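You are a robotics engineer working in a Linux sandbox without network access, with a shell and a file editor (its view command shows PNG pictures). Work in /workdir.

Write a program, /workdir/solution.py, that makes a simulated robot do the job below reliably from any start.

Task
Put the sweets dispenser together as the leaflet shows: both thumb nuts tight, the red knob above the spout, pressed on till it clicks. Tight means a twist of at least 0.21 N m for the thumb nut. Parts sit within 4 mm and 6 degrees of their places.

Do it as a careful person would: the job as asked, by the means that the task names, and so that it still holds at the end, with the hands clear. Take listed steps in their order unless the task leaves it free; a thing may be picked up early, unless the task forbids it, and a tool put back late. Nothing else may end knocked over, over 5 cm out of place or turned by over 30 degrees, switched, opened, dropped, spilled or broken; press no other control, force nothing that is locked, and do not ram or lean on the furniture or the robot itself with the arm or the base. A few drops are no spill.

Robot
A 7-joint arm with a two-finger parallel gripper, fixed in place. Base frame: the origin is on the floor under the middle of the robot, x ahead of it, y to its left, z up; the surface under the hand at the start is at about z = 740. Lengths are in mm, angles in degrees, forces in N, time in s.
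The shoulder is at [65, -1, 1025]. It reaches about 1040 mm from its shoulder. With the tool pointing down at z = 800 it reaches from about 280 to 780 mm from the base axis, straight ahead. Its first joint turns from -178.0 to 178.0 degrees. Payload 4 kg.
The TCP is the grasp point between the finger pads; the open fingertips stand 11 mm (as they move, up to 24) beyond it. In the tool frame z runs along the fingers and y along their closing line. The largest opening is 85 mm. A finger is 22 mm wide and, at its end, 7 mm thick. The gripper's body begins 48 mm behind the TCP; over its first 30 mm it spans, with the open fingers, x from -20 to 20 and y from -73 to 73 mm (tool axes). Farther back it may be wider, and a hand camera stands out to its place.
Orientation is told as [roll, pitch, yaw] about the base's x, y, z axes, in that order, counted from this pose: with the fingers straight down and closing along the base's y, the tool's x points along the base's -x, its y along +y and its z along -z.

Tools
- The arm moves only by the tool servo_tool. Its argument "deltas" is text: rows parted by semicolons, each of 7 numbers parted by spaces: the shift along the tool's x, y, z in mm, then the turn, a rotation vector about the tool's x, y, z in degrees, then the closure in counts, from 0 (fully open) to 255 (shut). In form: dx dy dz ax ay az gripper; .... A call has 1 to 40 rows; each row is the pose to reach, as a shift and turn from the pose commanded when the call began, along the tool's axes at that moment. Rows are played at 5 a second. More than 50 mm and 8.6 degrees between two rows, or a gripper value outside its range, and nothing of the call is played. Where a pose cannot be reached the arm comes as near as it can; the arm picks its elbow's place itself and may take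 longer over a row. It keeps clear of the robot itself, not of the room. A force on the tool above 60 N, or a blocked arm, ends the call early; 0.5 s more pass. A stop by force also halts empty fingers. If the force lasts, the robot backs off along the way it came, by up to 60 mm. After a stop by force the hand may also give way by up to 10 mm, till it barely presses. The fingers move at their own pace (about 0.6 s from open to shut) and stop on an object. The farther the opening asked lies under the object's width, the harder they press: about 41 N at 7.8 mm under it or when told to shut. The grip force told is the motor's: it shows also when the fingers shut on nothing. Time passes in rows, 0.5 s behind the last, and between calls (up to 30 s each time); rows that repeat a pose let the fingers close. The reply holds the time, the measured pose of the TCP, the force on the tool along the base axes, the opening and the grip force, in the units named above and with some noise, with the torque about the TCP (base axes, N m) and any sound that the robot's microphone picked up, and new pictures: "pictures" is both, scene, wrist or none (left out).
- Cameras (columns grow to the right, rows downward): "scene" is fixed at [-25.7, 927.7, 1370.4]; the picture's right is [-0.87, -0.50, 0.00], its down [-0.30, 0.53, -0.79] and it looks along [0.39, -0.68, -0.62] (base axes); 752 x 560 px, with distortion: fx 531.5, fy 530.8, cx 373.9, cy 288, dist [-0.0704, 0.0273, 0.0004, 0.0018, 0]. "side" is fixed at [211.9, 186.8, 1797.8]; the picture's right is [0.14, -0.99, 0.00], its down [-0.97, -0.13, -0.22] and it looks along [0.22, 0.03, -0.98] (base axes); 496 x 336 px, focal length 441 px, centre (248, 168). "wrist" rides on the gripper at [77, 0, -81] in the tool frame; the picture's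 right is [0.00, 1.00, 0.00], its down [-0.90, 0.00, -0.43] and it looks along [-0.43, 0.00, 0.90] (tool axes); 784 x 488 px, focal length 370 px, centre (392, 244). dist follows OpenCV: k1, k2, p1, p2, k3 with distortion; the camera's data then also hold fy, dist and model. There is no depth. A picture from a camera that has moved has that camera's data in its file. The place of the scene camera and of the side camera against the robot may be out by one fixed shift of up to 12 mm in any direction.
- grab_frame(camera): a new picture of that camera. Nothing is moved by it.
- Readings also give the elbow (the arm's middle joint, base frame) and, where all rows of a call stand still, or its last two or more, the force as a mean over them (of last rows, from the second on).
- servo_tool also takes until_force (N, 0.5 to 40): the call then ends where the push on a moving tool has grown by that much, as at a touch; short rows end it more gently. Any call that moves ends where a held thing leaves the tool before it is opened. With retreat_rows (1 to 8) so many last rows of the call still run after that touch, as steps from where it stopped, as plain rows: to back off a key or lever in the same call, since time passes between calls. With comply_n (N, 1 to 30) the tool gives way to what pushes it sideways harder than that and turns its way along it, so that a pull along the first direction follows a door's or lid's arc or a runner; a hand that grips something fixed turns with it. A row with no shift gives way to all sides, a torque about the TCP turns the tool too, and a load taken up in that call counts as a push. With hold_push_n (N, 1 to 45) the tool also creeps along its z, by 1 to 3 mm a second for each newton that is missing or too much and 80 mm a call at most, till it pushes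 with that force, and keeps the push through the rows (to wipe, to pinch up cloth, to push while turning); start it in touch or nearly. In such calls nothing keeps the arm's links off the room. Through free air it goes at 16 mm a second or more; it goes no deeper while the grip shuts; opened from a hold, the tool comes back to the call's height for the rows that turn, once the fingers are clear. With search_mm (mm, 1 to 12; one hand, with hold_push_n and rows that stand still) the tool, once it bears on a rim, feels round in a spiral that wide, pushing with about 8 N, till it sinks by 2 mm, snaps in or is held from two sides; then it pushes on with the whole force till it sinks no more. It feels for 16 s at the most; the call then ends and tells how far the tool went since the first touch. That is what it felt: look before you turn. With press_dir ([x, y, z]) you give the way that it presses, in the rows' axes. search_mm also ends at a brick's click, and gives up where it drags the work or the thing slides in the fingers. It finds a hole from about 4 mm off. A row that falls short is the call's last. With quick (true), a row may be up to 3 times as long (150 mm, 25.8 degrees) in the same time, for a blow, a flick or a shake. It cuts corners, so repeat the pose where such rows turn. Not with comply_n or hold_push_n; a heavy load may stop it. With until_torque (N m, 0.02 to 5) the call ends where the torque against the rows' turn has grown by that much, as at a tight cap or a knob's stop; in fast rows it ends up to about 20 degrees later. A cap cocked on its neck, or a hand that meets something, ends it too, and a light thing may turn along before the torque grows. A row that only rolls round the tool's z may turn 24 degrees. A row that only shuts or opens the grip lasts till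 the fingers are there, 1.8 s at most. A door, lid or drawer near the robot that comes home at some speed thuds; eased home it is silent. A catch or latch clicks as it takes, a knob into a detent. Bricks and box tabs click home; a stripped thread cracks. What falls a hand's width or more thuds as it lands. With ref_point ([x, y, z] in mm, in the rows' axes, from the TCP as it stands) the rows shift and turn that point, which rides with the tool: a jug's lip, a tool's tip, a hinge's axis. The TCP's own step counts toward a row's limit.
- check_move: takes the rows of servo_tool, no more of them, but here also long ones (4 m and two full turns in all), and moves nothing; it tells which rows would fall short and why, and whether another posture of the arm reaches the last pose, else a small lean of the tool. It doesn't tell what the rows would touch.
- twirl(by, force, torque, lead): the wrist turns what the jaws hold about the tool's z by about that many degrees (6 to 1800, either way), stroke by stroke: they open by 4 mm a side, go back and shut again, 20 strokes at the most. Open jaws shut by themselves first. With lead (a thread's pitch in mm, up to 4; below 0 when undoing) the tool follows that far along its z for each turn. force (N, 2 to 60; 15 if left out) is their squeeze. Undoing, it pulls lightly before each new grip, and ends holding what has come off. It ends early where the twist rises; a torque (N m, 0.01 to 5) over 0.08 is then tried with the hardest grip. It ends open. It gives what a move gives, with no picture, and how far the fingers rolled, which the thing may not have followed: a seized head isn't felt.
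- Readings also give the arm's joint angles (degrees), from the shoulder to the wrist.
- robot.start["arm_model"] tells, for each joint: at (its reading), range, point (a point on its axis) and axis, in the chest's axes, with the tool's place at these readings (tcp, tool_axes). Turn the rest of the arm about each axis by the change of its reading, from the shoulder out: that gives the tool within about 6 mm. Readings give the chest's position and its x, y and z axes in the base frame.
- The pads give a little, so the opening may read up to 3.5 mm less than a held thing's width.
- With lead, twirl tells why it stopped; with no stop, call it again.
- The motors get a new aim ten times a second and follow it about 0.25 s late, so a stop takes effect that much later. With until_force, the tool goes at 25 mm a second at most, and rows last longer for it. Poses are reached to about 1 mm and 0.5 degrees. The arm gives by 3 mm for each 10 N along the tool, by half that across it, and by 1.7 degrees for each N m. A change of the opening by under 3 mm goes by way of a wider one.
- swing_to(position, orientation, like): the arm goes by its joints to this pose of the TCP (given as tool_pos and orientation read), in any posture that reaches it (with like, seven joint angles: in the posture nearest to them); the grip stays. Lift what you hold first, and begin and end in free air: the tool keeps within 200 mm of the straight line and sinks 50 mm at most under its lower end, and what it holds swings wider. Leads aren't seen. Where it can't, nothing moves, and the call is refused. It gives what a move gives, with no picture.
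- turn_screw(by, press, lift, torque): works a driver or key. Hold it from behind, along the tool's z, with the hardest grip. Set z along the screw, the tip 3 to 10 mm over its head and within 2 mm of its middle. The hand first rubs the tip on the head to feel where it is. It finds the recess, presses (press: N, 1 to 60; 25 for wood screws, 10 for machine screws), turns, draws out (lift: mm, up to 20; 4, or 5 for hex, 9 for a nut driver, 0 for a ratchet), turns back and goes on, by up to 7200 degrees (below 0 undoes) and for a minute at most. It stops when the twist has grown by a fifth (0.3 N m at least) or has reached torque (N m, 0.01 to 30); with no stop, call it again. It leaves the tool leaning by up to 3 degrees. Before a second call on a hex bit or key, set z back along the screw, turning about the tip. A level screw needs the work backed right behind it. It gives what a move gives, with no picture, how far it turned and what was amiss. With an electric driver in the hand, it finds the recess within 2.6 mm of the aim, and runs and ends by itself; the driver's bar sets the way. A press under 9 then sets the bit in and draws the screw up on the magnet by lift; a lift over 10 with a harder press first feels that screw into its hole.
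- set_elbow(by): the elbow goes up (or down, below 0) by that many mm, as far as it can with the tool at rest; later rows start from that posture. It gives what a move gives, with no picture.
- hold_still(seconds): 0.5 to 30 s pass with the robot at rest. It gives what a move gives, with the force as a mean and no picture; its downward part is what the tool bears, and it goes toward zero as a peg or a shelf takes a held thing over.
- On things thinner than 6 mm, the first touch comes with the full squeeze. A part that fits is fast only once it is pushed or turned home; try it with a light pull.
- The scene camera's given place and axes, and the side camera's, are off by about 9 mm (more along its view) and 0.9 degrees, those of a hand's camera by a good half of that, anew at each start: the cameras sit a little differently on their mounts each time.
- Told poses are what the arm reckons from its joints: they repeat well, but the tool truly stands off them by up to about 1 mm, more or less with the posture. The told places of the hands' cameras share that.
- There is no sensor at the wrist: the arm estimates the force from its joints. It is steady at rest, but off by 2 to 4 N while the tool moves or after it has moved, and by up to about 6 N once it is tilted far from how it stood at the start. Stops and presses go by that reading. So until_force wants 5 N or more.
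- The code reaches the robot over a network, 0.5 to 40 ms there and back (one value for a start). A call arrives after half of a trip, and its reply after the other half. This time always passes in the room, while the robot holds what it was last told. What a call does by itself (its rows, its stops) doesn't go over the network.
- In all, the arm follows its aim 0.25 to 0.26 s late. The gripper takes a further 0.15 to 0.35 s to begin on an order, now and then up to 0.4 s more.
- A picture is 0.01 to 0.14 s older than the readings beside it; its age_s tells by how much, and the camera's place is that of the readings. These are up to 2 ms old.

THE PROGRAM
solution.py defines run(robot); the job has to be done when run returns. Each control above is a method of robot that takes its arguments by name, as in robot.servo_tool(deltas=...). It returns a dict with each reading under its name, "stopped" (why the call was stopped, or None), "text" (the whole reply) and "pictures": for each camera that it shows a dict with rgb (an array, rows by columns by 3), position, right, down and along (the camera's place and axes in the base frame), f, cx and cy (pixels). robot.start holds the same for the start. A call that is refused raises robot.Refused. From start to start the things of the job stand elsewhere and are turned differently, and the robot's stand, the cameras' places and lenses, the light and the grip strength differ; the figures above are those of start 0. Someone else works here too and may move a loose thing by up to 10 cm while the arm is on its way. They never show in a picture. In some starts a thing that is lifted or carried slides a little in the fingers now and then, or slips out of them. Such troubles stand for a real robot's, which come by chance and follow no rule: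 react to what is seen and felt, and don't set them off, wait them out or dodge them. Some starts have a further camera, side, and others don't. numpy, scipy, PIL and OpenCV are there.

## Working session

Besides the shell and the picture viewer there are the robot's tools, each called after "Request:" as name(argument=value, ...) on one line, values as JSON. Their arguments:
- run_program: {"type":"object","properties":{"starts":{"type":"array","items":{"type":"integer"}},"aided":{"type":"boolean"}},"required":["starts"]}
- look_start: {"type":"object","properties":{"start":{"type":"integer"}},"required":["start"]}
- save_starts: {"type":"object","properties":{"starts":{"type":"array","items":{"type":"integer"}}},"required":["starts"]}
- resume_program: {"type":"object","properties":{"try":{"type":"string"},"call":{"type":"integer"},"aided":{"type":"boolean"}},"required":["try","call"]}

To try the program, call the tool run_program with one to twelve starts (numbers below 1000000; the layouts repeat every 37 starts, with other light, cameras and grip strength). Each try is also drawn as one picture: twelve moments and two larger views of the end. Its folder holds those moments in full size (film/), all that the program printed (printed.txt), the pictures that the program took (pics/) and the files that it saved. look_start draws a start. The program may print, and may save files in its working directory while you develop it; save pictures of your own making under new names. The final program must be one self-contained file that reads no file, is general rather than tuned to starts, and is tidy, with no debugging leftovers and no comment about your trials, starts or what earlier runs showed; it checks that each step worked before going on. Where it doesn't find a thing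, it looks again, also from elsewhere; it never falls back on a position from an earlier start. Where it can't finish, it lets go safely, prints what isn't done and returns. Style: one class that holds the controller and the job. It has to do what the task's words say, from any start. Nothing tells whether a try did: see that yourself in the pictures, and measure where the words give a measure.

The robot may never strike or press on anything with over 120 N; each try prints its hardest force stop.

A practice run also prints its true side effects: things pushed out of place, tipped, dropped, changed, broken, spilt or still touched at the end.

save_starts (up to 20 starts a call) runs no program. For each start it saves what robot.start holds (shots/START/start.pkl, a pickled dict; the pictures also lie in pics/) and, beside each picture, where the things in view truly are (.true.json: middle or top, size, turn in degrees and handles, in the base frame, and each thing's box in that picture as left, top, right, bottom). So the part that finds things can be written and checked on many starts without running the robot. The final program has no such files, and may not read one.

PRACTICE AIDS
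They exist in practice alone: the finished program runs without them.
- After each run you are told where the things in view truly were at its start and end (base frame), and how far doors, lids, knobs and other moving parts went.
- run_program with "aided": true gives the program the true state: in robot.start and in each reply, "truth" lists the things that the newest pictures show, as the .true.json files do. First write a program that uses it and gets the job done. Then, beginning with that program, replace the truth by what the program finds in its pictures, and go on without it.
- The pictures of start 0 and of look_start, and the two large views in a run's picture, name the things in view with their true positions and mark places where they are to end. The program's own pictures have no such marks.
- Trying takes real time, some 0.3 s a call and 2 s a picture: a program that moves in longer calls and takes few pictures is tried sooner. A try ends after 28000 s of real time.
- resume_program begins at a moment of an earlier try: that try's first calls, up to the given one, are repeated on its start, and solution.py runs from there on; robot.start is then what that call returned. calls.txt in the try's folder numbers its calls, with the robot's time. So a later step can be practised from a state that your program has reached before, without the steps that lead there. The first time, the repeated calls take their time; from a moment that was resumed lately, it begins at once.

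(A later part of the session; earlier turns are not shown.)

```bash
sed -n 1250,1710p /workdir/solution.py
```

```text
    # ------------------------------------------------------------ planning

    def price(self, tool, way, length, opening, thing):
        """What it costs to have the tool at the pose, having come that far along the way."""
        hand, others = self.hand(opening), self.placed(thing)
        if (self.room_for(hand, tool, []) < 2.5
                or self.wall_room(apply(tool, hand.rim - 110 * Z)).min() < 35):
            return math.inf
        cost = max(self.posture(shifted(tool, -back * way))[0] for back in (0, length))
        if cost == math.inf:
            return cost
        gap = min(self.room_for(hand, shifted(tool, -back), others)
                  for back in (0 * way, length / 2 * way, length * way, 40 * tool[:3, 2]))
        return cost + 6 * max(0, 5 - gap) if gap > 0.5 else math.inf

    def cheapest(self, thing, grip, options, opening, bound=math.inf):
        """The least cost under the bound of having a thing so gripped at a pose, and that pose.

        An option is a cost of its own, a pose, and the direction and length of the way there.
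        """
        best = bound, None
        options = [(cost + 0.75 * slant(-(frame @ grip.tool)[:3, 2]), frame, way, length)
                   for cost, frame, way, length in options if (frame @ grip.tool)[2, 2] < -0.3]
        for cost, frame, way, length in sorted(options, key=first):
            if cost < best[0]:
                cost += self.price(frame @ grip.tool, way, length, opening, thing)
                best = min(best, (cost, frame), key=first)
        return best

    def plan(self, thing, grips, endings):
        """The cheapest way to take a thing to one of endings(grip), or None."""
        best, starts = Record(cost=math.inf), [thing.pose @ spin for spin in thing.turns]
        for grip in sorted(grips, key=lambda g: g.cost + min(slant(-(s @ g.tool)[:3, 2])
                                                             for s in starts)):
            options = [(grip.cost, start, (start @ grip.tool)[:3, 2], 60) for start in starts]
            cost, start = self.cheapest(thing, grip, options, grip.opening, best.cost)
            if start is not None:
                more, goal = self.cheapest(thing, grip, endings(grip), grip.width + 8,
                                           best.cost - cost)
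                if goal is not None:
                    best = Record(cost=cost + more, grip=grip, start=start, goal=goal)
        return best if best.cost < math.inf else None

    def seat(self, thing):
        """Where a part belongs, given how the thing that receives it stands."""
        base = self.things[thing.base]
        yaw = bearing(base.pose[:3, 1]) - 90
        return pose(base.pose[:3, 3], rot(yaw * Z)) @ inv(base.seat) @ thing.seat

    def plan_fitting(self, thing):
        """How to take a part straight to its seat.

        A nut is held so that the hand can turn it, the knob so that the camera sees it end on.
        """
        seat, grips, turns = self.seat(thing), thing.grips, thing.turns
        if 'nut' in thing.name:
            seat, grips, turns = shifted(seat, 6 * Z), grips[:1], turns[:1]
        if thing.name == 'knob':
            grips = [grip for grip in grips if slant(unit((grip.tool @ CAMERA)[:3, 3])) < 32]
        endings = [(0, seat @ spin, -seat[:3, 2], thing.way_in + 25) for spin in turns]
        return self.plan(thing, grips, lambda grip: endings)

    def resting_places(self, thing, grip, spot):
        """Ways to put a gripped thing down at the spot; the more upright, the cheaper."""
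        found, leans = [], range(-60, 61, 15)
        yaws = self.chance.permutation(range(0, 360, 45))      # in a random order of liking
        for lean in [ahead * Y for ahead in leans] + [side * X for side in leans if side]:
            axes = rot(lean) @ DOWN @ grip.tool[:3, :3].T
            cost = 6 * tilt_of(thing, axes) + abs(lean[0])
            found += [(cost + 20 * rank, laid(thing.shape, spot, rot(yaw * Z) @ axes), -Z, 40)
                      for rank, yaw in enumerate(yaws)]
        return found

    def handy_places(self, thing, spot):
        """Ways to lay a part at the spot, the same side up, so that it can be taken to its seat."""
        frames = [laid(thing.shape, spot, rot(yaw * Z) @ thing.pose[:3, :3])
                  for yaw in self.chance.permutation(range(0, 360, 20))]
        plans = (self.plan_fitting(Record(**{**vars(thing), 'pose': shifted(frame, -2 * Z)}))
                 for frame in frames)
        return [(plan.cost, shifted(plan.start @ spin, 2 * Z), -Z, 40)
                for plan in islice(filter(None, plans), 4) for spin in thing.turns]

    def free_spot(self, thing):
        """The spot on the table, at a handy distance, with the most room round it."""
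        others = np.vstack([apply(t.pose, t.shape.rim) for t in self.placed(thing)])

        def merit(spot):
            gap = norm((others - spot)[:, :2], axis=1).min() - thing.shape.radius
            return (min(gap, 110) - 0.25 * abs(norm(spot[:2]) - 540)
                    - 0.05 * norm(spot - thing.pose[:3, 3]))

        spots = [rot(side * Z) @ [radius, 0, TABLE]
                 for side in range(-180, 180, 4) for radius in range(425, 700, 25)]
        return max((spot for spot in spots if self.off_table(spot) < -130), key=merit)

    # ------------------------------------------------------------ handling

    def place_again(self, thing, spread, reaches):
        """Look for the pose of a thing that lies still; it has to be about where it was."""
        yaw = 0 if len(thing.turns) == 12 and abs(thing.pose[2, 2]) > 0.9 else spread
        frame, share = self.fit(thing, thing.pose, [self.look()], [spread, spread, 0, 0, 0, yaw],
                                reaches)
        if share < 0.35:
            raise RuntimeError('the %s is not where it was' % thing.name)
        return frame

    def grasp(self, thing, plan):
        grip, thing.pose = plan.grip, plan.start
        tool = thing.pose @ grip.tool
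        self.fingers(grip.opening)
        hovers = [tool @ pose(-back * Z) for back in (110, 85, 60)]
        self.travel(next(t for t in hovers if self.posture(t)[0] < math.inf), [tool])
        thing.pose = self.place_again(thing, 5, WIDE)
        self.feel(thing.pose @ grip.tool @ pose(-28 * Z), 10, 5)
        thing.pose = self.place_again(thing, 2, NARROW)
        tool = thing.pose @ grip.tool
        self.move(tool @ pose(-28 * Z), exact=True)
        if not self.feel(tool, 10, 3) and apart(self.tool, tool)[0] > 3:
            raise RuntimeError('the fingers met something on their way to the %s' % thing.name)
        self.move(tool, exact=True)
        self.grip, self.least, hold = grip, max(0.7, grip.width - 5), inv(self.tool) @ thing.pose
        self.fingers(grip.shut)
        self.strength = self.reply['finger_force']
        if not self.least < self.opening < grip.width + 5 or self.strength < 2:
            raise RuntimeError('the fingers missed the %s' % thing.name)
        self.place_again(thing, 2, NARROW)
        self.held, self.hold = thing, hold

    def lift(self):
        self.move(self.within_reach(shifted(self.tool, 30 * Z), 728))

    def inspect(self, view):
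        """Find how the held thing sits in the fingers: it may have slid down or swung round."""
        thing, closing = self.held, view.tool[:3, 1]
        across = unit(np.cross(closing, Z))
        axes = np.c_[across, closing, np.cross(across, closing)]
        pivot, best = apply(view.tool, (fingertip(self.opening) - 6) * Z), (0, self.hold)
        for drop in (0, 2.5, 5, 7.5, 10):
            frame, share = self.fit(thing, shifted(view.tool @ self.hold, -drop * axes[:, 2]),
                                    [view], [0.5, 0.5, 1, 0.6, 1.5, 0.6], NARROW, pivot, axes)
            best = max(best, (share - 0.05 * (drop > 0), inv(view.tool) @ frame), key=first)
        self.hold = best[1]

    def move_stand(self, frame):
        """Take the stand, with all that is on it, to be at the pose."""
        stand = self.things['stand']
        change = frame @ inv(stand.pose)
        for thing in self.placed():
            if thing.done or thing is stand:
                thing.pose = change @ thing.pose

    def follow_stand(self, views, thing):
        """Fit the stand, which may slide, and then the thing that is to receive the part."""
        stand, base = self.things['stand'], self.things[thing.base]
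        frame, share = self.fit(stand, stand.pose, views, [1.5, 1.5, 0, 0, 0, 0.5], NARROW)
        for shift in (4 * Y, -4 * Y, 9 * Y, 15 * Y, 5 * X, -5 * X) if share < 0.8 else ():
            other, more = self.fit(stand, stand.pose @ pose(shift), views, [3, 3, 0, 0, 0, 1],
                                   WIDE[1:])
            if more > share + 0.08:
                frame, share = other, more
        self.stand_lost = share < 0.3
        if self.stand_lost:
            raise RuntimeError('the stand is not where it was')
        if share > 0.5:
            self.move_stand(frame)
        if base is not stand:
            frame, share = self.fit(base, base.pose, views, [0.7, 0.7, 0, 0, 0, 0.7], NARROW[1:])
            if share > 0.5:
                base.pose = frame

    def find_stand_again(self, thing):
        stand = Record(**vars(self.things['stand']))
        self.search([stand], self.survey())
        self.move_stand(stand.pose)
        self.follow_stand(self.close_views(apply(stand.pose, [0, -35, 50]), 3), thing)

    def seat_tool(self, spin, back):
        """The tool pose that has the held part so far short of its seat."""
        return self.seat(self.held) @ pose(back * Z) @ spin @ inv(self.hold)

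    def shortfall(self):
        return (inv(self.seat(self.held)) @ self.tool @ self.hold)[2, 3]

    def offer(self, spin):
        """Line the held part up with its seat, and feel its way in till it meets something."""
        thing = self.held
        self.move(self.seat_tool(spin, thing.way_in + 10))
        view = self.look()
        self.inspect(view)
        self.follow_stand([view], thing)
        self.move(self.seat_tool(spin, thing.way_in + 4), exact=True)
        return not self.feel(self.seat_tool(spin, -7), 7, 1.5)

    def grope(self):
        """Let the held part, which bears on a rim, feel round for its opening."""
        way = -self.seat(self.held)[:3, 2] @ self.tool[:3, :3]
        self.play([self.tool] * 3, hold_push_n=8, search_mm=4, press_dir=way.round(4).tolist())

    def release(self):
        thing, self.held = self.held, None
        thing.pose, thing.fell = self.tool @ self.hold, True
        self.fingers(self.grip.width + 8)
        self.move(self.within_reach(self.tool @ pose(-55 * Z), 728))

    def set_down(self, goal):
        """Put the held thing down on the table, from the pose."""
        thing, tool = self.held, goal @ inv(self.hold)
        self.travel(shifted(tool, 30 * Z), [tool])
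        self.feel(shifted(tool, -14 * Z), 6, 2)
        self.release()
        thing.fell = slant(thing.pose[:3, 2]) > 8 or thing.name == 'ticket'

    def put_aside(self):
        """Put the held thing down on a free spot."""
        thing, grip = self.held, Record(tool=inv(self.hold))
        places = self.resting_places(thing, grip, self.free_spot(thing))
        goal = self.cheapest(thing, grip, places, self.grip.width + 8)[1]
        if goal is None:
            raise RuntimeError('there is no place to put the %s down' % thing.name)
        self.set_down(goal)

    def pushes(self, thing):
        """Random ways to push a part by 50 mm, each with its cost and the tool's last pose."""
        rim, spot = apply(thing.pose, thing.shape.rim), self.free_spot(thing)
        least = min(8, self.gap(thing, thing.pose)) - 1
        for aim in self.chance.choice(rim, 400):
            heading, yaw, lean, sink = self.chance.uniform(0, [360, 360, 35, 20])
            way, height = rot(heading * Z) @ X, max(aim[2] - sink, TABLE + 3 + lean / 4)
            lane = rim[(np.abs((rim - aim) @ np.cross(Z, way)) < 10) & (rim[:, 2] > height + 3)]
            moved = shifted(thing.pose, 50 * way)
            if len(lane) and self.gap(thing, moved) > least and self.off_table(moved[:3, 3]) < -100:
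                axes = rot(lean * unit(np.cross(aim, Z))) @ rot(yaw * Z) @ DOWN
                tip = np.r_[lane[(lane @ way).argmin(), :2], height]
                tool = pose(tip + 40 * way - fingertip(0) * axes[:, 2], axes)
                if room(self.hand(0), shifted(tool, -65 * way), thing.shape, thing.pose) > 4:
                    yield norm(moved[:3, 3] - spot), tool, way, 65

    def shove(self, thing):
        """Push a part that cannot be gripped where it lies, to get it elsewhere and turned."""
        options = list(self.pushes(thing))
        tool = self.cheapest(thing, Record(tool=np.eye(4)), options, 0)[1]
        if tool is None:
            raise RuntimeError('the %s cannot be got at where it lies' % thing.name)
        way = next(option[2] for option in options if option[1] is tool)
        self.fingers(0)
        self.travel(shifted(tool, -65 * way), [tool])
        self.feel(tool, 8, 5)
        thing.pose, thing.fell = shifted(thing.pose, 50 * way), True
        self.move(shifted(self.tool, -20 * way))
        self.move(self.within_reach(self.tool @ pose(-50 * Z), 728))

    def back_off(self):
        """After a setback: put down what is held, or open the fingers and draw them back."""
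        if self.held:
            self.move(self.tool @ pose(self.hold[:3, 2] * self.way_out()))
            self.put_aside()
        elif self.tool[2, 3] < 1100:
            self.fingers(max(self.opening, self.grip.width) + 8)
            self.move(self.within_reach(self.tool @ pose(-50 * Z), 728))

    def way_out(self):
        """How far the held part has to go back to be free of its seat."""
        place = (inv(self.seat(self.held)) @ self.tool @ self.hold)[:3, 3]
        return max(0, self.held.way_in + 20 - place[2]) if norm(place[:2]) < 20 else 0

    # ------------------------------------------------------------ the job

    def insert(self, thing, spin):
        """Lower the held part into its seat and let it go."""
        limit = min(0.5 * thing.way_in, 9)
        for count in range(6):
            touched = self.offer(spin)
            if touched and count and self.shortfall() > limit:
                self.grope()
            if touched and self.shortfall() < limit:
                return self.release()
        raise RuntimeError('the %s does not go into its seat' % thing.name)

    def press_on(self, knob, spin):
        """Bring the held knob onto the shaft, and push it home."""
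        for count in range(4):
            if self.offer(spin) and count and self.shortfall() > 12:
                self.grope()
            if self.push_home():
                return self.release()
        raise RuntimeError('the knob does not click')

    def push_home(self):
        """Push the held knob along the shaft till it clicks; True if it has."""
        for force in (12, 20, 30):
            if not self.clicked and self.shortfall() < 12:
                self.feel(self.tool @ pose(-8 * self.hold[:3, 2]), force, 1)
        return self.clicked

    def start_thread(self, nut):
        """Set the held nut on its stud, and turn it till a light pull finds it caught."""
        for _ in range(4):
            if self.offer(turn(STROKE * Z)):
                axis = pose((self.tool @ self.hold)[:3, 3])
                self.play([axis @ turn(-angle * Z) @ inv(axis) @ self.tool
                           for angle in np.linspace(0, 2 * STROKE, 10)[1:]])
                if not self.feel(shifted(self.tool, 7 * Z), 8, 0.7):
                    self.move(shifted(self.tool, -2 * Z))
                    self.held, nut.pose, nut.fell = None, self.tool @ self.hold, True
                    return self.fingers(33)
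        raise RuntimeError('the %s does not catch on its stud' % nut.name)

    def round_nut(self, nut, roll, height=2):
        """The tool pose, so far rolled, that has the fingers round a nut on its stud."""
        return shifted(self.seat(nut) @ nut.grips[0].tool, height * Z, roll * Z)

    def twist(self, nut, torque):
        """Give the nut a stroke with the hardest grip; True if the twist rose to the torque."""
        self.move(self.round_nut(nut, 30))
        reply = self.note(self.robot.twirl(by=60, force=60, torque=torque, lead=1))
        return 'twist' in (reply['stopped'] or '')

    def tighten(self, nut):
        """Run a caught nut down in short strokes, which the hopper leaves room for, and tighten it.

        Weak fingers slip on the nut's ribs and gain little with each stroke, so they make more.
        """
        shut, wide = [round(255 * (1 - opening / OPEN)) for opening in (23, 33)]
        rolls = [self.round_nut(nut, roll) for roll in np.linspace(STROKE, -STROKE, 4)]
        self.move(rolls[0], exact=True)
        for _ in range(6):
            self.play((rolls + rolls[::-1]) * 5, ([shut] * 4 + [wide] * 4) * 5)
        if not any(self.twist(nut, SNUG) and self.twist(nut, SNUG) for _ in range(20)):
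            raise RuntimeError('the %s does not come to bear' % nut.name)
        for _ in range(round(max(4, 2.3 * (36 - self.strength)))):
            self.twist(nut, FIRM)
        if not any(self.twist(nut, min(TIGHT, 0.008 * self.strength)) for _ in range(4)):
            raise RuntimeError('the %s does not stay tight' % nut.name)
        self.move(self.round_nut(nut, 0))
        self.move(self.round_nut(nut, 0, 57))
        nut.pose = self.seat(nut)

    def engaged(self, thing):
        """Whether a nut is on its stud, or the knob on its shaft, however far."""
        frame = inv(self.seat(thing)) @ thing.pose
        return (norm(frame[:2, 3]) < 4 and -6 < frame[2, 3] < thing.way_in + 5
                and abs(frame[2, 2]) > 0.96)

    def seated(self, thing):
        shift, angle = mismatch(thing, thing.pose, self.seat(thing))
        return shift < 3.5 and (angle < 5 or thing.name == 'wheel')

    def confirm(self, thing):
        """Look at a part that has just been let go; True if it sits in its place."""
        view = self.look()
        self.follow_stand([view], thing)
        frame, share = self.fit(thing, thing.pose, [view], [2, 2, 1.5, 2, 2, 2], NARROW)
        if share > 0.5:
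            thing.pose = frame
        return share > 0.5 and self.seated(thing)

    def turn_over(self, thing):
        """Put a part that cannot be taken straight to its seat down in a better way."""
        spot = self.free_spot(thing)
        handy = self.handy_places(thing, spot)
        plan = (handy and self.plan(thing, thing.grips, lambda grip: handy)
                or self.plan(thing, thing.grips,
                             lambda grip: self.resting_places(thing, grip, spot)))
        if plan is None:
            return self.shove(thing)
        self.grasp(thing, plan)
        self.lift()
        self.set_down(plan.goal)

    def bring(self, thing, spin):
        """Carry the gripped part to its seat."""
        self.lift()
        self.travel(self.seat_tool(spin, thing.way_in + 30), [self.seat_tool(spin, 0)])
        self.inspect(self.look())

    def attempt(self, thing):
        """Take the next step towards having the part in its place; True once it is there."""
        self.locate(thing)
        if 'nut' in thing.name and self.engaged(thing):
            self.fingers(36)
            self.travel(self.round_nut(thing, STROKE, 50), [self.round_nut(thing, STROKE)])
            if not self.feel(self.round_nut(thing, STROKE), 10):
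                raise RuntimeError('the fingers met something on their way to the %s' % thing.name)
            self.tighten(thing)
            return True
        if self.seated(thing) and (self.clicked or thing.name != 'knob'):
            return True
        plan = self.plan_fitting(thing)
        if plan is None:
            self.turn_over(thing)
            return False
        self.grasp(thing, plan)
        spin = inv(self.seat(thing)) @ plan.goal
        if 'nut' in thing.name:
            self.bring(thing, turn(STROKE * Z))
            self.start_thread(thing)
            self.tighten(thing)
        elif thing.name != 'knob':
            self.bring(thing, spin)
            self.insert(thing, spin)
            return self.confirm(thing)
        elif not self.engaged(thing):
            self.bring(thing, spin)
            self.press_on(thing, spin)
        elif self.push_home():
            self.release()
        else:
            raise RuntimeError('the knob does not click')
        return self.clicked or thing.name != 'knob'

    def install(self, thing):
        """Work on a part till it is in its place, backing off after each setback."""
        upset = False
        for _ in range(15):
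            try:
                if upset:
                    self.back_off()
                if self.stand_lost:
                    self.find_stand_again(thing)
                thing.done, upset = self.attempt(thing), False
            except (RuntimeError, self.robot.Refused) as setback:
                print('Setback: %s.' % setback)
                upset = True
            if thing.done:
                seat = self.seat(thing)
                thing.pose = min((thing.pose @ spin for spin in thing.turns),
                                 key=lambda frame: apart(frame, seat)[1])
                return print('The %s is in place.' % thing.name)
        raise RuntimeError('the %s does not get into its place' % thing.name)

    def let_go(self):
        """Put down what is still held, if need be on whatever is right under it."""
        with suppress(RuntimeError, self.robot.Refused):
            self.back_off()
        if self.held:
            self.feel(shifted(self.tool, (TABLE - self.tool[2, 3]) * Z), 6, 4)
            self.release()

    def assemble(self):
        """Do the job, tell what could not be done, and leave the hand clear of everything."""
        parts = [thing for thing in self.things.values() if thing.grips]
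        try:
            self.take_stock()
            for thing in parts:
                self.install(thing)
            print('The dispenser is put together.')
        except (RuntimeError, LookupError, self.robot.Refused) as reason:
            print('Stopped, as %s. Not in place: %s.'
                  % (reason, ', '.join(thing.name for thing in parts if not thing.done)))
            with suppress(RuntimeError, self.robot.Refused):
                self.let_go()
        with suppress(RuntimeError, self.robot.Refused):
            self.rise(1120)


def run(robot):
    Assembler(robot).assemble()
```

Request:
run_program(starts=[1004,1005,1006,1007,1008,1009], aided=false)

```text
start 1004: the program ran to its end; ended at 1703 s after 743 calls; force stops 0; side effects: none; picture: runs/060_start1004/film.png
truly, at the start (base frame, mm): catch dish middle [225.0, 350.0, 751.0], turned 129.0 degrees; wheel housing middle [370.0, 211.0, 766.0], turned -173.0 degrees; paddle wheel middle [234.0, 540.0, 759.0], turned -24.0 degrees; sweets hopper middle [337.0, 745.0, 797.0], turned -6.0 degrees; hopper baffle middle [669.0, 334.0, 770.0], turned 58.0 degrees; hopper lid middle [571.0, 184.0, 754.0], turned -12.0 degrees; sweets ticket middle [701.0, 53.0, 770.0], turned -48.0 degrees; thumb nut middle [184.0, 450.0, 747.0], turned -6.0 degrees; thumb nut middle [714.0, 269.0, 747.0], turned 32.0 degrees; dispenser knob middle [587.0, 16.0, 752.0], turned -47.0 degrees; dispenser stand middle [429.0, 387.0, 808.0], turned -45.0 degrees
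truly, at the end (base frame, mm): catch dish middle [391.0, 347.0, 761.0], turned -45.0 degrees; wheel housing middle [460.0, 418.0, 836.0], turned 135.0 degrees; paddle wheel middle [454.0, 412.0, 840.0], turned -44.0 degrees; sweets hopper middle [461.0, 417.0, 921.0], turned -45.0 degrees; hopper baffle middle [461.0, 416.0, 938.0], turned 135.0 degrees; hopper lid middle [461.0, 416.0, 984.0], turned 135.0 degrees; sweets ticket middle [462.0, 415.0, 1007.0], turned 135.0 degrees; thumb nut middle [391.0, 485.0, 876.0], turned 59.0 degrees; thumb nut middle [528.0, 348.0, 876.0], turned -24.0 degrees; dispenser knob middle [427.0, 384.0, 840.0], turned -44.0 degrees; dispenser stand middle [429.0, 386.0, 808.0], turned -45.0 degrees; leaflet middle [684.0, 579.0, 873.0], turned -43.0 degrees
Setback: the dish slipped out of the fingers.
Setback: the dish is not where it was.
Setback: the dish slipped out of the fingers.
The dish is in place.
The housing is in place.
The wheel is in place.
The hopper is in place.
The left nut is in place.
The right nut is in place.
The knob is in place.
The baffle is in place.
Setback: the lid slipped out of the fingers.
The lid is in place.
The ticket is in place.
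The dispenser is put together.

start 1005: the program ran to its end; ended at 1878 s after 691 calls; force stops 0; side effects: none; picture: runs/060_start1005/film.png
truly, at the start (base frame, mm): catch dish middle [626.0, 54.0, 751.0], turned -14.0 degrees; wheel housing middle [474.0, 558.0, 766.0], turned -134.0 degrees; paddle wheel middle [183.0, 502.0, 759.0], turned -4.0 degrees; sweets hopper middle [266.0, 753.0, 797.0], turned -135.0 degrees; hopper baffle middle [813.0, 281.0, 770.0], turned -60.0 degrees; hopper lid middle [670.0, 354.0, 754.0], turned 130.0 degrees; sweets ticket middle [651.0, 173.0, 770.0], turned -14.0 degrees; thumb nut middle [316.0, 546.0, 747.0], turned 68.0 degrees; thumb nut middle [544.0, 134.0, 747.0], turned 153.0 degrees; dispenser knob middle [770.0, 139.0, 752.0], turned -9.0 degrees; ticket rest middle [652.0, 175.0, 748.0], turned -14.0 degrees
truly, at the end (base frame, mm): catch dish middle [391.0, 347.0, 761.0], turned -45.0 degrees; wheel housing middle [461.0, 417.0, 836.0], turned 135.0 degrees; paddle wheel middle [455.0, 411.0, 840.0], turned -46.0 degrees; sweets hopper middle [460.0, 416.0, 921.0], turned -45.0 degrees; hopper baffle middle [461.0, 416.0, 938.0], turned -45.0 degrees; hopper lid middle [461.0, 416.0, 984.0], turned -45.0 degrees; sweets ticket middle [461.0, 415.0, 1007.0], turned 134.0 degrees; thumb nut middle [392.0, 486.0, 876.0], turned 142.0 degrees; thumb nut middle [529.0, 348.0, 876.0], turned 89.0 degrees; dispenser knob middle [427.0, 385.0, 840.0], turned 134.0 degrees; dispenser stand middle [429.0, 386.0, 808.0], turned -45.0 degrees; leaflet middle [616.0, 677.0, 873.0], turned -44.0 degrees
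The dish is in place.
Setback: the housing slipped out of the fingers.
The housing is in place.
The wheel is in place.
The hopper is in place.
The left nut is in place.
The right nut is in place.
The knob is in place.
The baffle is in place.
The lid is in place.
The ticket is in place.
The dispenser is put together.

start 1006: the program ran to its end; ended at 1360 s after 696 calls; force stops 0; side effects: none; picture: runs/060_start1006/film.png
truly, at the start (base frame, mm): catch dish middle [691.0, 294.0, 751.0], turned -88.0 degrees; wheel housing middle [310.0, 209.0, 766.0], turned 174.0 degrees; paddle wheel middle [255.0, 481.0, 759.0], turned -31.0 degrees; sweets hopper middle [233.0, 660.0, 797.0], turned 64.0 degrees; hopper baffle middle [576.0, 201.0, 770.0], turned 99.0 degrees; hopper lid middle [685.0, -61.0, 754.0], turned -155.0 degrees; sweets ticket middle [605.0, 56.0, 770.0], turned -75.0 degrees; thumb nut middle [363.0, 460.0, 747.0], turned 55.0 degrees; thumb nut middle [242.0, 314.0, 747.0], turned 28.0 degrees; dispenser knob middle [865.0, 156.0, 752.0], turned 112.0 degrees; ticket rest middle [607.0, 57.0, 748.0], turned -75.0 degrees
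truly, at the end (base frame, mm): catch dish middle [389.0, 276.0, 761.0], turned -46.0 degrees; wheel housing middle [460.0, 346.0, 836.0], turned 134.0 degrees; paddle wheel middle [454.0, 340.0, 840.0], turned -46.0 degrees; sweets hopper middle [459.0, 346.0, 921.0], turned -46.0 degrees; hopper baffle middle [458.0, 345.0, 938.0], turned 134.0 degrees; hopper lid middle [458.0, 346.0, 984.0], turned 134.0 degrees; sweets ticket middle [460.0, 346.0, 1007.0], turned -46.0 degrees; thumb nut middle [391.0, 415.0, 876.0], turned 60.0 degrees; thumb nut middle [527.0, 276.0, 876.0], turned -87.0 degrees; dispenser knob middle [426.0, 313.0, 840.0], turned -46.0 degrees; dispenser stand middle [428.0, 315.0, 808.0], turned -46.0 degrees; leaflet middle [660.0, 584.0, 873.0], turned -46.0 degrees
The dish is in place.
The housing is in place.
The wheel is in place.
The hopper is in place.
Setback: the left nut slipped out of the fingers.
The left nut is in place.
The right nut is in place.
Setback: the knob slipped out of the fingers.
The knob is in place.
The baffle is in place.
Setback: the lid slipped out of the fingers.
The lid is in place.
The ticket is in place.
The dispenser is put together.

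start 1007: the program ran to its end; ended at 1262 s after 545 calls; force stops 0; side effects: none; picture: runs/060_start1007/film.png
truly, at the start (base frame, mm): catch dish middle [542.0, 216.0, 751.0], turned 128.0 degrees; wheel housing middle [302.0, 214.0, 766.0], turned 32.0 degrees; paddle wheel middle [75.0, 460.0, 759.0], turned -7.0 degrees; sweets hopper middle [295.0, 623.0, 797.0], turned 155.0 degrees; hopper baffle middle [715.0, 248.0, 770.0], turned 83.0 degrees; hopper lid middle [652.0, 328.0, 754.0], turned 44.0 degrees; sweets ticket middle [536.0, -13.0, 770.0], turned -35.0 degrees; thumb nut middle [225.0, 306.0, 747.0], turned 127.0 degrees; thumb nut middle [423.0, 121.0, 747.0], turned -127.0 degrees; dispenser knob middle [791.0, 147.0, 752.0], turned 137.0 degrees; ticket rest middle [537.0, -11.0, 748.0], turned -35.0 degrees
truly, at the end (base frame, mm): catch dish middle [355.0, 312.0, 761.0], turned -44.0 degrees; wheel housing middle [425.0, 382.0, 836.0], turned -45.0 degrees; paddle wheel middle [419.0, 376.0, 840.0], turned -45.0 degrees; sweets hopper middle [424.0, 382.0, 921.0], turned 135.0 degrees; hopper baffle middle [424.0, 382.0, 938.0], turned 135.0 degrees; hopper lid middle [424.0, 381.0, 984.0], turned 135.0 degrees; sweets ticket middle [424.0, 381.0, 1007.0], turned 135.0 degrees; thumb nut middle [355.0, 450.0, 876.0], turned -120.0 degrees; thumb nut middle [493.0, 314.0, 876.0], turned 180.0 degrees; dispenser knob middle [392.0, 349.0, 840.0], turned -45.0 degrees; dispenser stand middle [394.0, 351.0, 808.0], turned -45.0 degrees; leaflet middle [583.0, 638.0, 873.0], turned -48.0 degrees
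The dish is in place.
The housing is in place.
The wheel is in place.
The hopper is in place.
The left nut is in place.
The right nut is in place.
The knob is in place.
The baffle is in place.
The lid is in place.
The ticket is in place.
The dispenser is put together.

start 1008: the program ran to its end; ended at 1363 s after 554 calls; force stops 0; side effects: none; picture: runs/060_start1008/film.png
truly, at the start (base frame, mm): catch dish middle [201.0, 320.0, 751.0], turned -176.0 degrees; wheel housing middle [115.0, 377.0, 766.0], turned -42.0 degrees; paddle wheel middle [77.0, 523.0, 759.0], turned -62.0 degrees; sweets hopper middle [228.0, 647.0, 797.0], turned -97.0 degrees; hopper baffle middle [535.0, 14.0, 770.0], turned 38.0 degrees; hopper lid middle [539.0, 432.0, 754.0], turned 144.0 degrees; sweets ticket middle [566.0, 110.0, 770.0], turned -51.0 degrees; thumb nut middle [159.0, 455.0, 747.0], turned 3.0 degrees; thumb nut middle [651.0, 264.0, 747.0], turned 101.0 degrees; dispenser knob middle [614.0, -27.0, 752.0], turned 56.0 degrees; dispenser stand middle [394.0, 351.0, 808.0], turned -45.0 degrees
truly, at the end (base frame, mm): catch dish middle [356.0, 312.0, 761.0], turned -44.0 degrees; wheel housing middle [426.0, 382.0, 836.0], turned -45.0 degrees; paddle wheel middle [420.0, 376.0, 840.0], turned -45.0 degrees; sweets hopper middle [425.0, 382.0, 921.0], turned -45.0 degrees; hopper baffle middle [425.0, 382.0, 938.0], turned 135.0 degrees; hopper lid middle [425.0, 382.0, 984.0], turned -45.0 degrees; sweets ticket middle [425.0, 382.0, 1007.0], turned 134.0 degrees; thumb nut middle [356.0, 450.0, 876.0], turned 66.0 degrees; thumb nut middle [494.0, 314.0, 876.0], turned 44.0 degrees; dispenser knob middle [392.0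, 349.0, 840.0], turned -45.0 degrees; dispenser stand middle [394.0, 351.0, 808.0], turned -45.0 degrees; leaflet middle [681.0, 543.0, 873.0], turned -45.0 degrees
The dish is in place.
The housing is in place.
The wheel is in place.
The hopper is in place.
The left nut is in place.
The right nut is in place.
The knob is in place.
The baffle is in place.
The lid is in place.
The ticket is in place.
The dispenser is put together.

start 1009: the program ran to its end; ended at 1582 s after 630 calls; force stops 0; side effects: none; picture: runs/060_start1009/film.png
truly, at the start (base frame, mm): catch dish middle [768.0, -23.0, 751.0], turned -115.0 degrees; wheel housing middle [631.0, 469.0, 766.0], turned 51.0 degrees; paddle wheel middle [269.0, 510.0, 759.0], turned -43.0 degrees; sweets hopper middle [285.0, 641.0, 797.0], turned 133.0 degrees; hopper baffle middle [511.0, 159.0, 770.0], turned 108.0 degrees; hopper lid middle [628.0, 63.0, 754.0], turned 169.0 degrees; sweets ticket middle [675.0, 166.0, 770.0], turned -55.0 degrees; thumb nut middle [320.0, 340.0, 747.0], turned -9.0 degrees; thumb nut middle [713.0, 258.0, 747.0], turned -25.0 degrees; dispenser knob middle [592.0, 256.0, 752.0], turned 133.0 degrees
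truly, at the end (base frame, mm): catch dish middle [460.0, 347.0, 761.0], turned -45.0 degrees; wheel housing middle [530.0, 418.0, 836.0], turned -45.0 degrees; paddle wheel middle [524.0, 412.0, 840.0], turned -45.0 degrees; sweets hopper middle [529.0, 417.0, 921.0], turned -45.0 degrees; hopper baffle middle [529.0, 417.0, 938.0], turned 135.0 degrees; hopper lid middle [529.0, 417.0, 984.0], turned 136.0 degrees; sweets ticket middle [528.0, 417.0, 1007.0], turned -44.0 degrees; thumb nut middle [461.0, 485.0, 876.0], turned 94.0 degrees; thumb nut middle [598.0, 349.0, 876.0], turned -77.0 degrees; dispenser knob middle [497.0, 385.0, 840.0], turned 135.0 degrees; dispenser stand middle [499.0, 386.0, 808.0], turned -45.0 degrees; leaflet middle [741.0, 615.0, 873.0], turned -51.0 degrees
The dish is in place.
The housing is in place.
The wheel is in place.
Setback: the hopper is not where it was.
The hopper is in place.
The left nut is in place.
The right nut is in place.
The knob is in place.
The baffle is in place.
The lid is in place.
The ticket is in place.
The dispenser is put together.
```

View /workdir/runs/060_start1004/film.png

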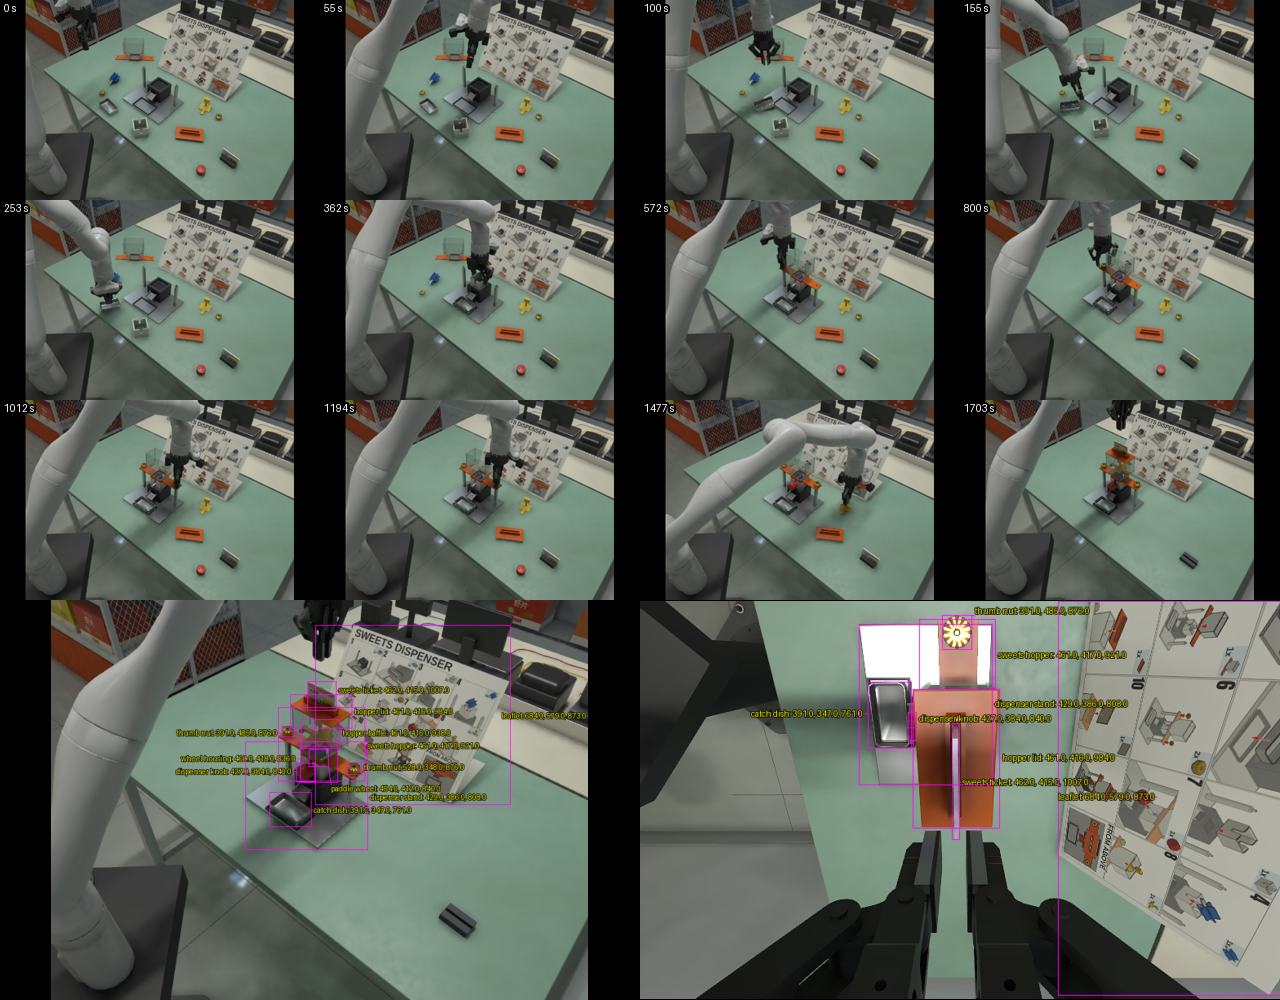

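```bash
cd /workdir; ls runs/060_start1004 runs/060_start1004/film
```

```text
runs/060_start1004:
calls.txt
film
film.png
pics
printed.txt
solution.py

runs/060_start1004/film:
00_0s.png
01_55s.png
02_100s.png
03_155s.png
04_253s.png
05_362s.png
06_572s.png
07_800s.png
08_1012s.png
09_1194s.png
10_1477s.png
11_1703s.png
```

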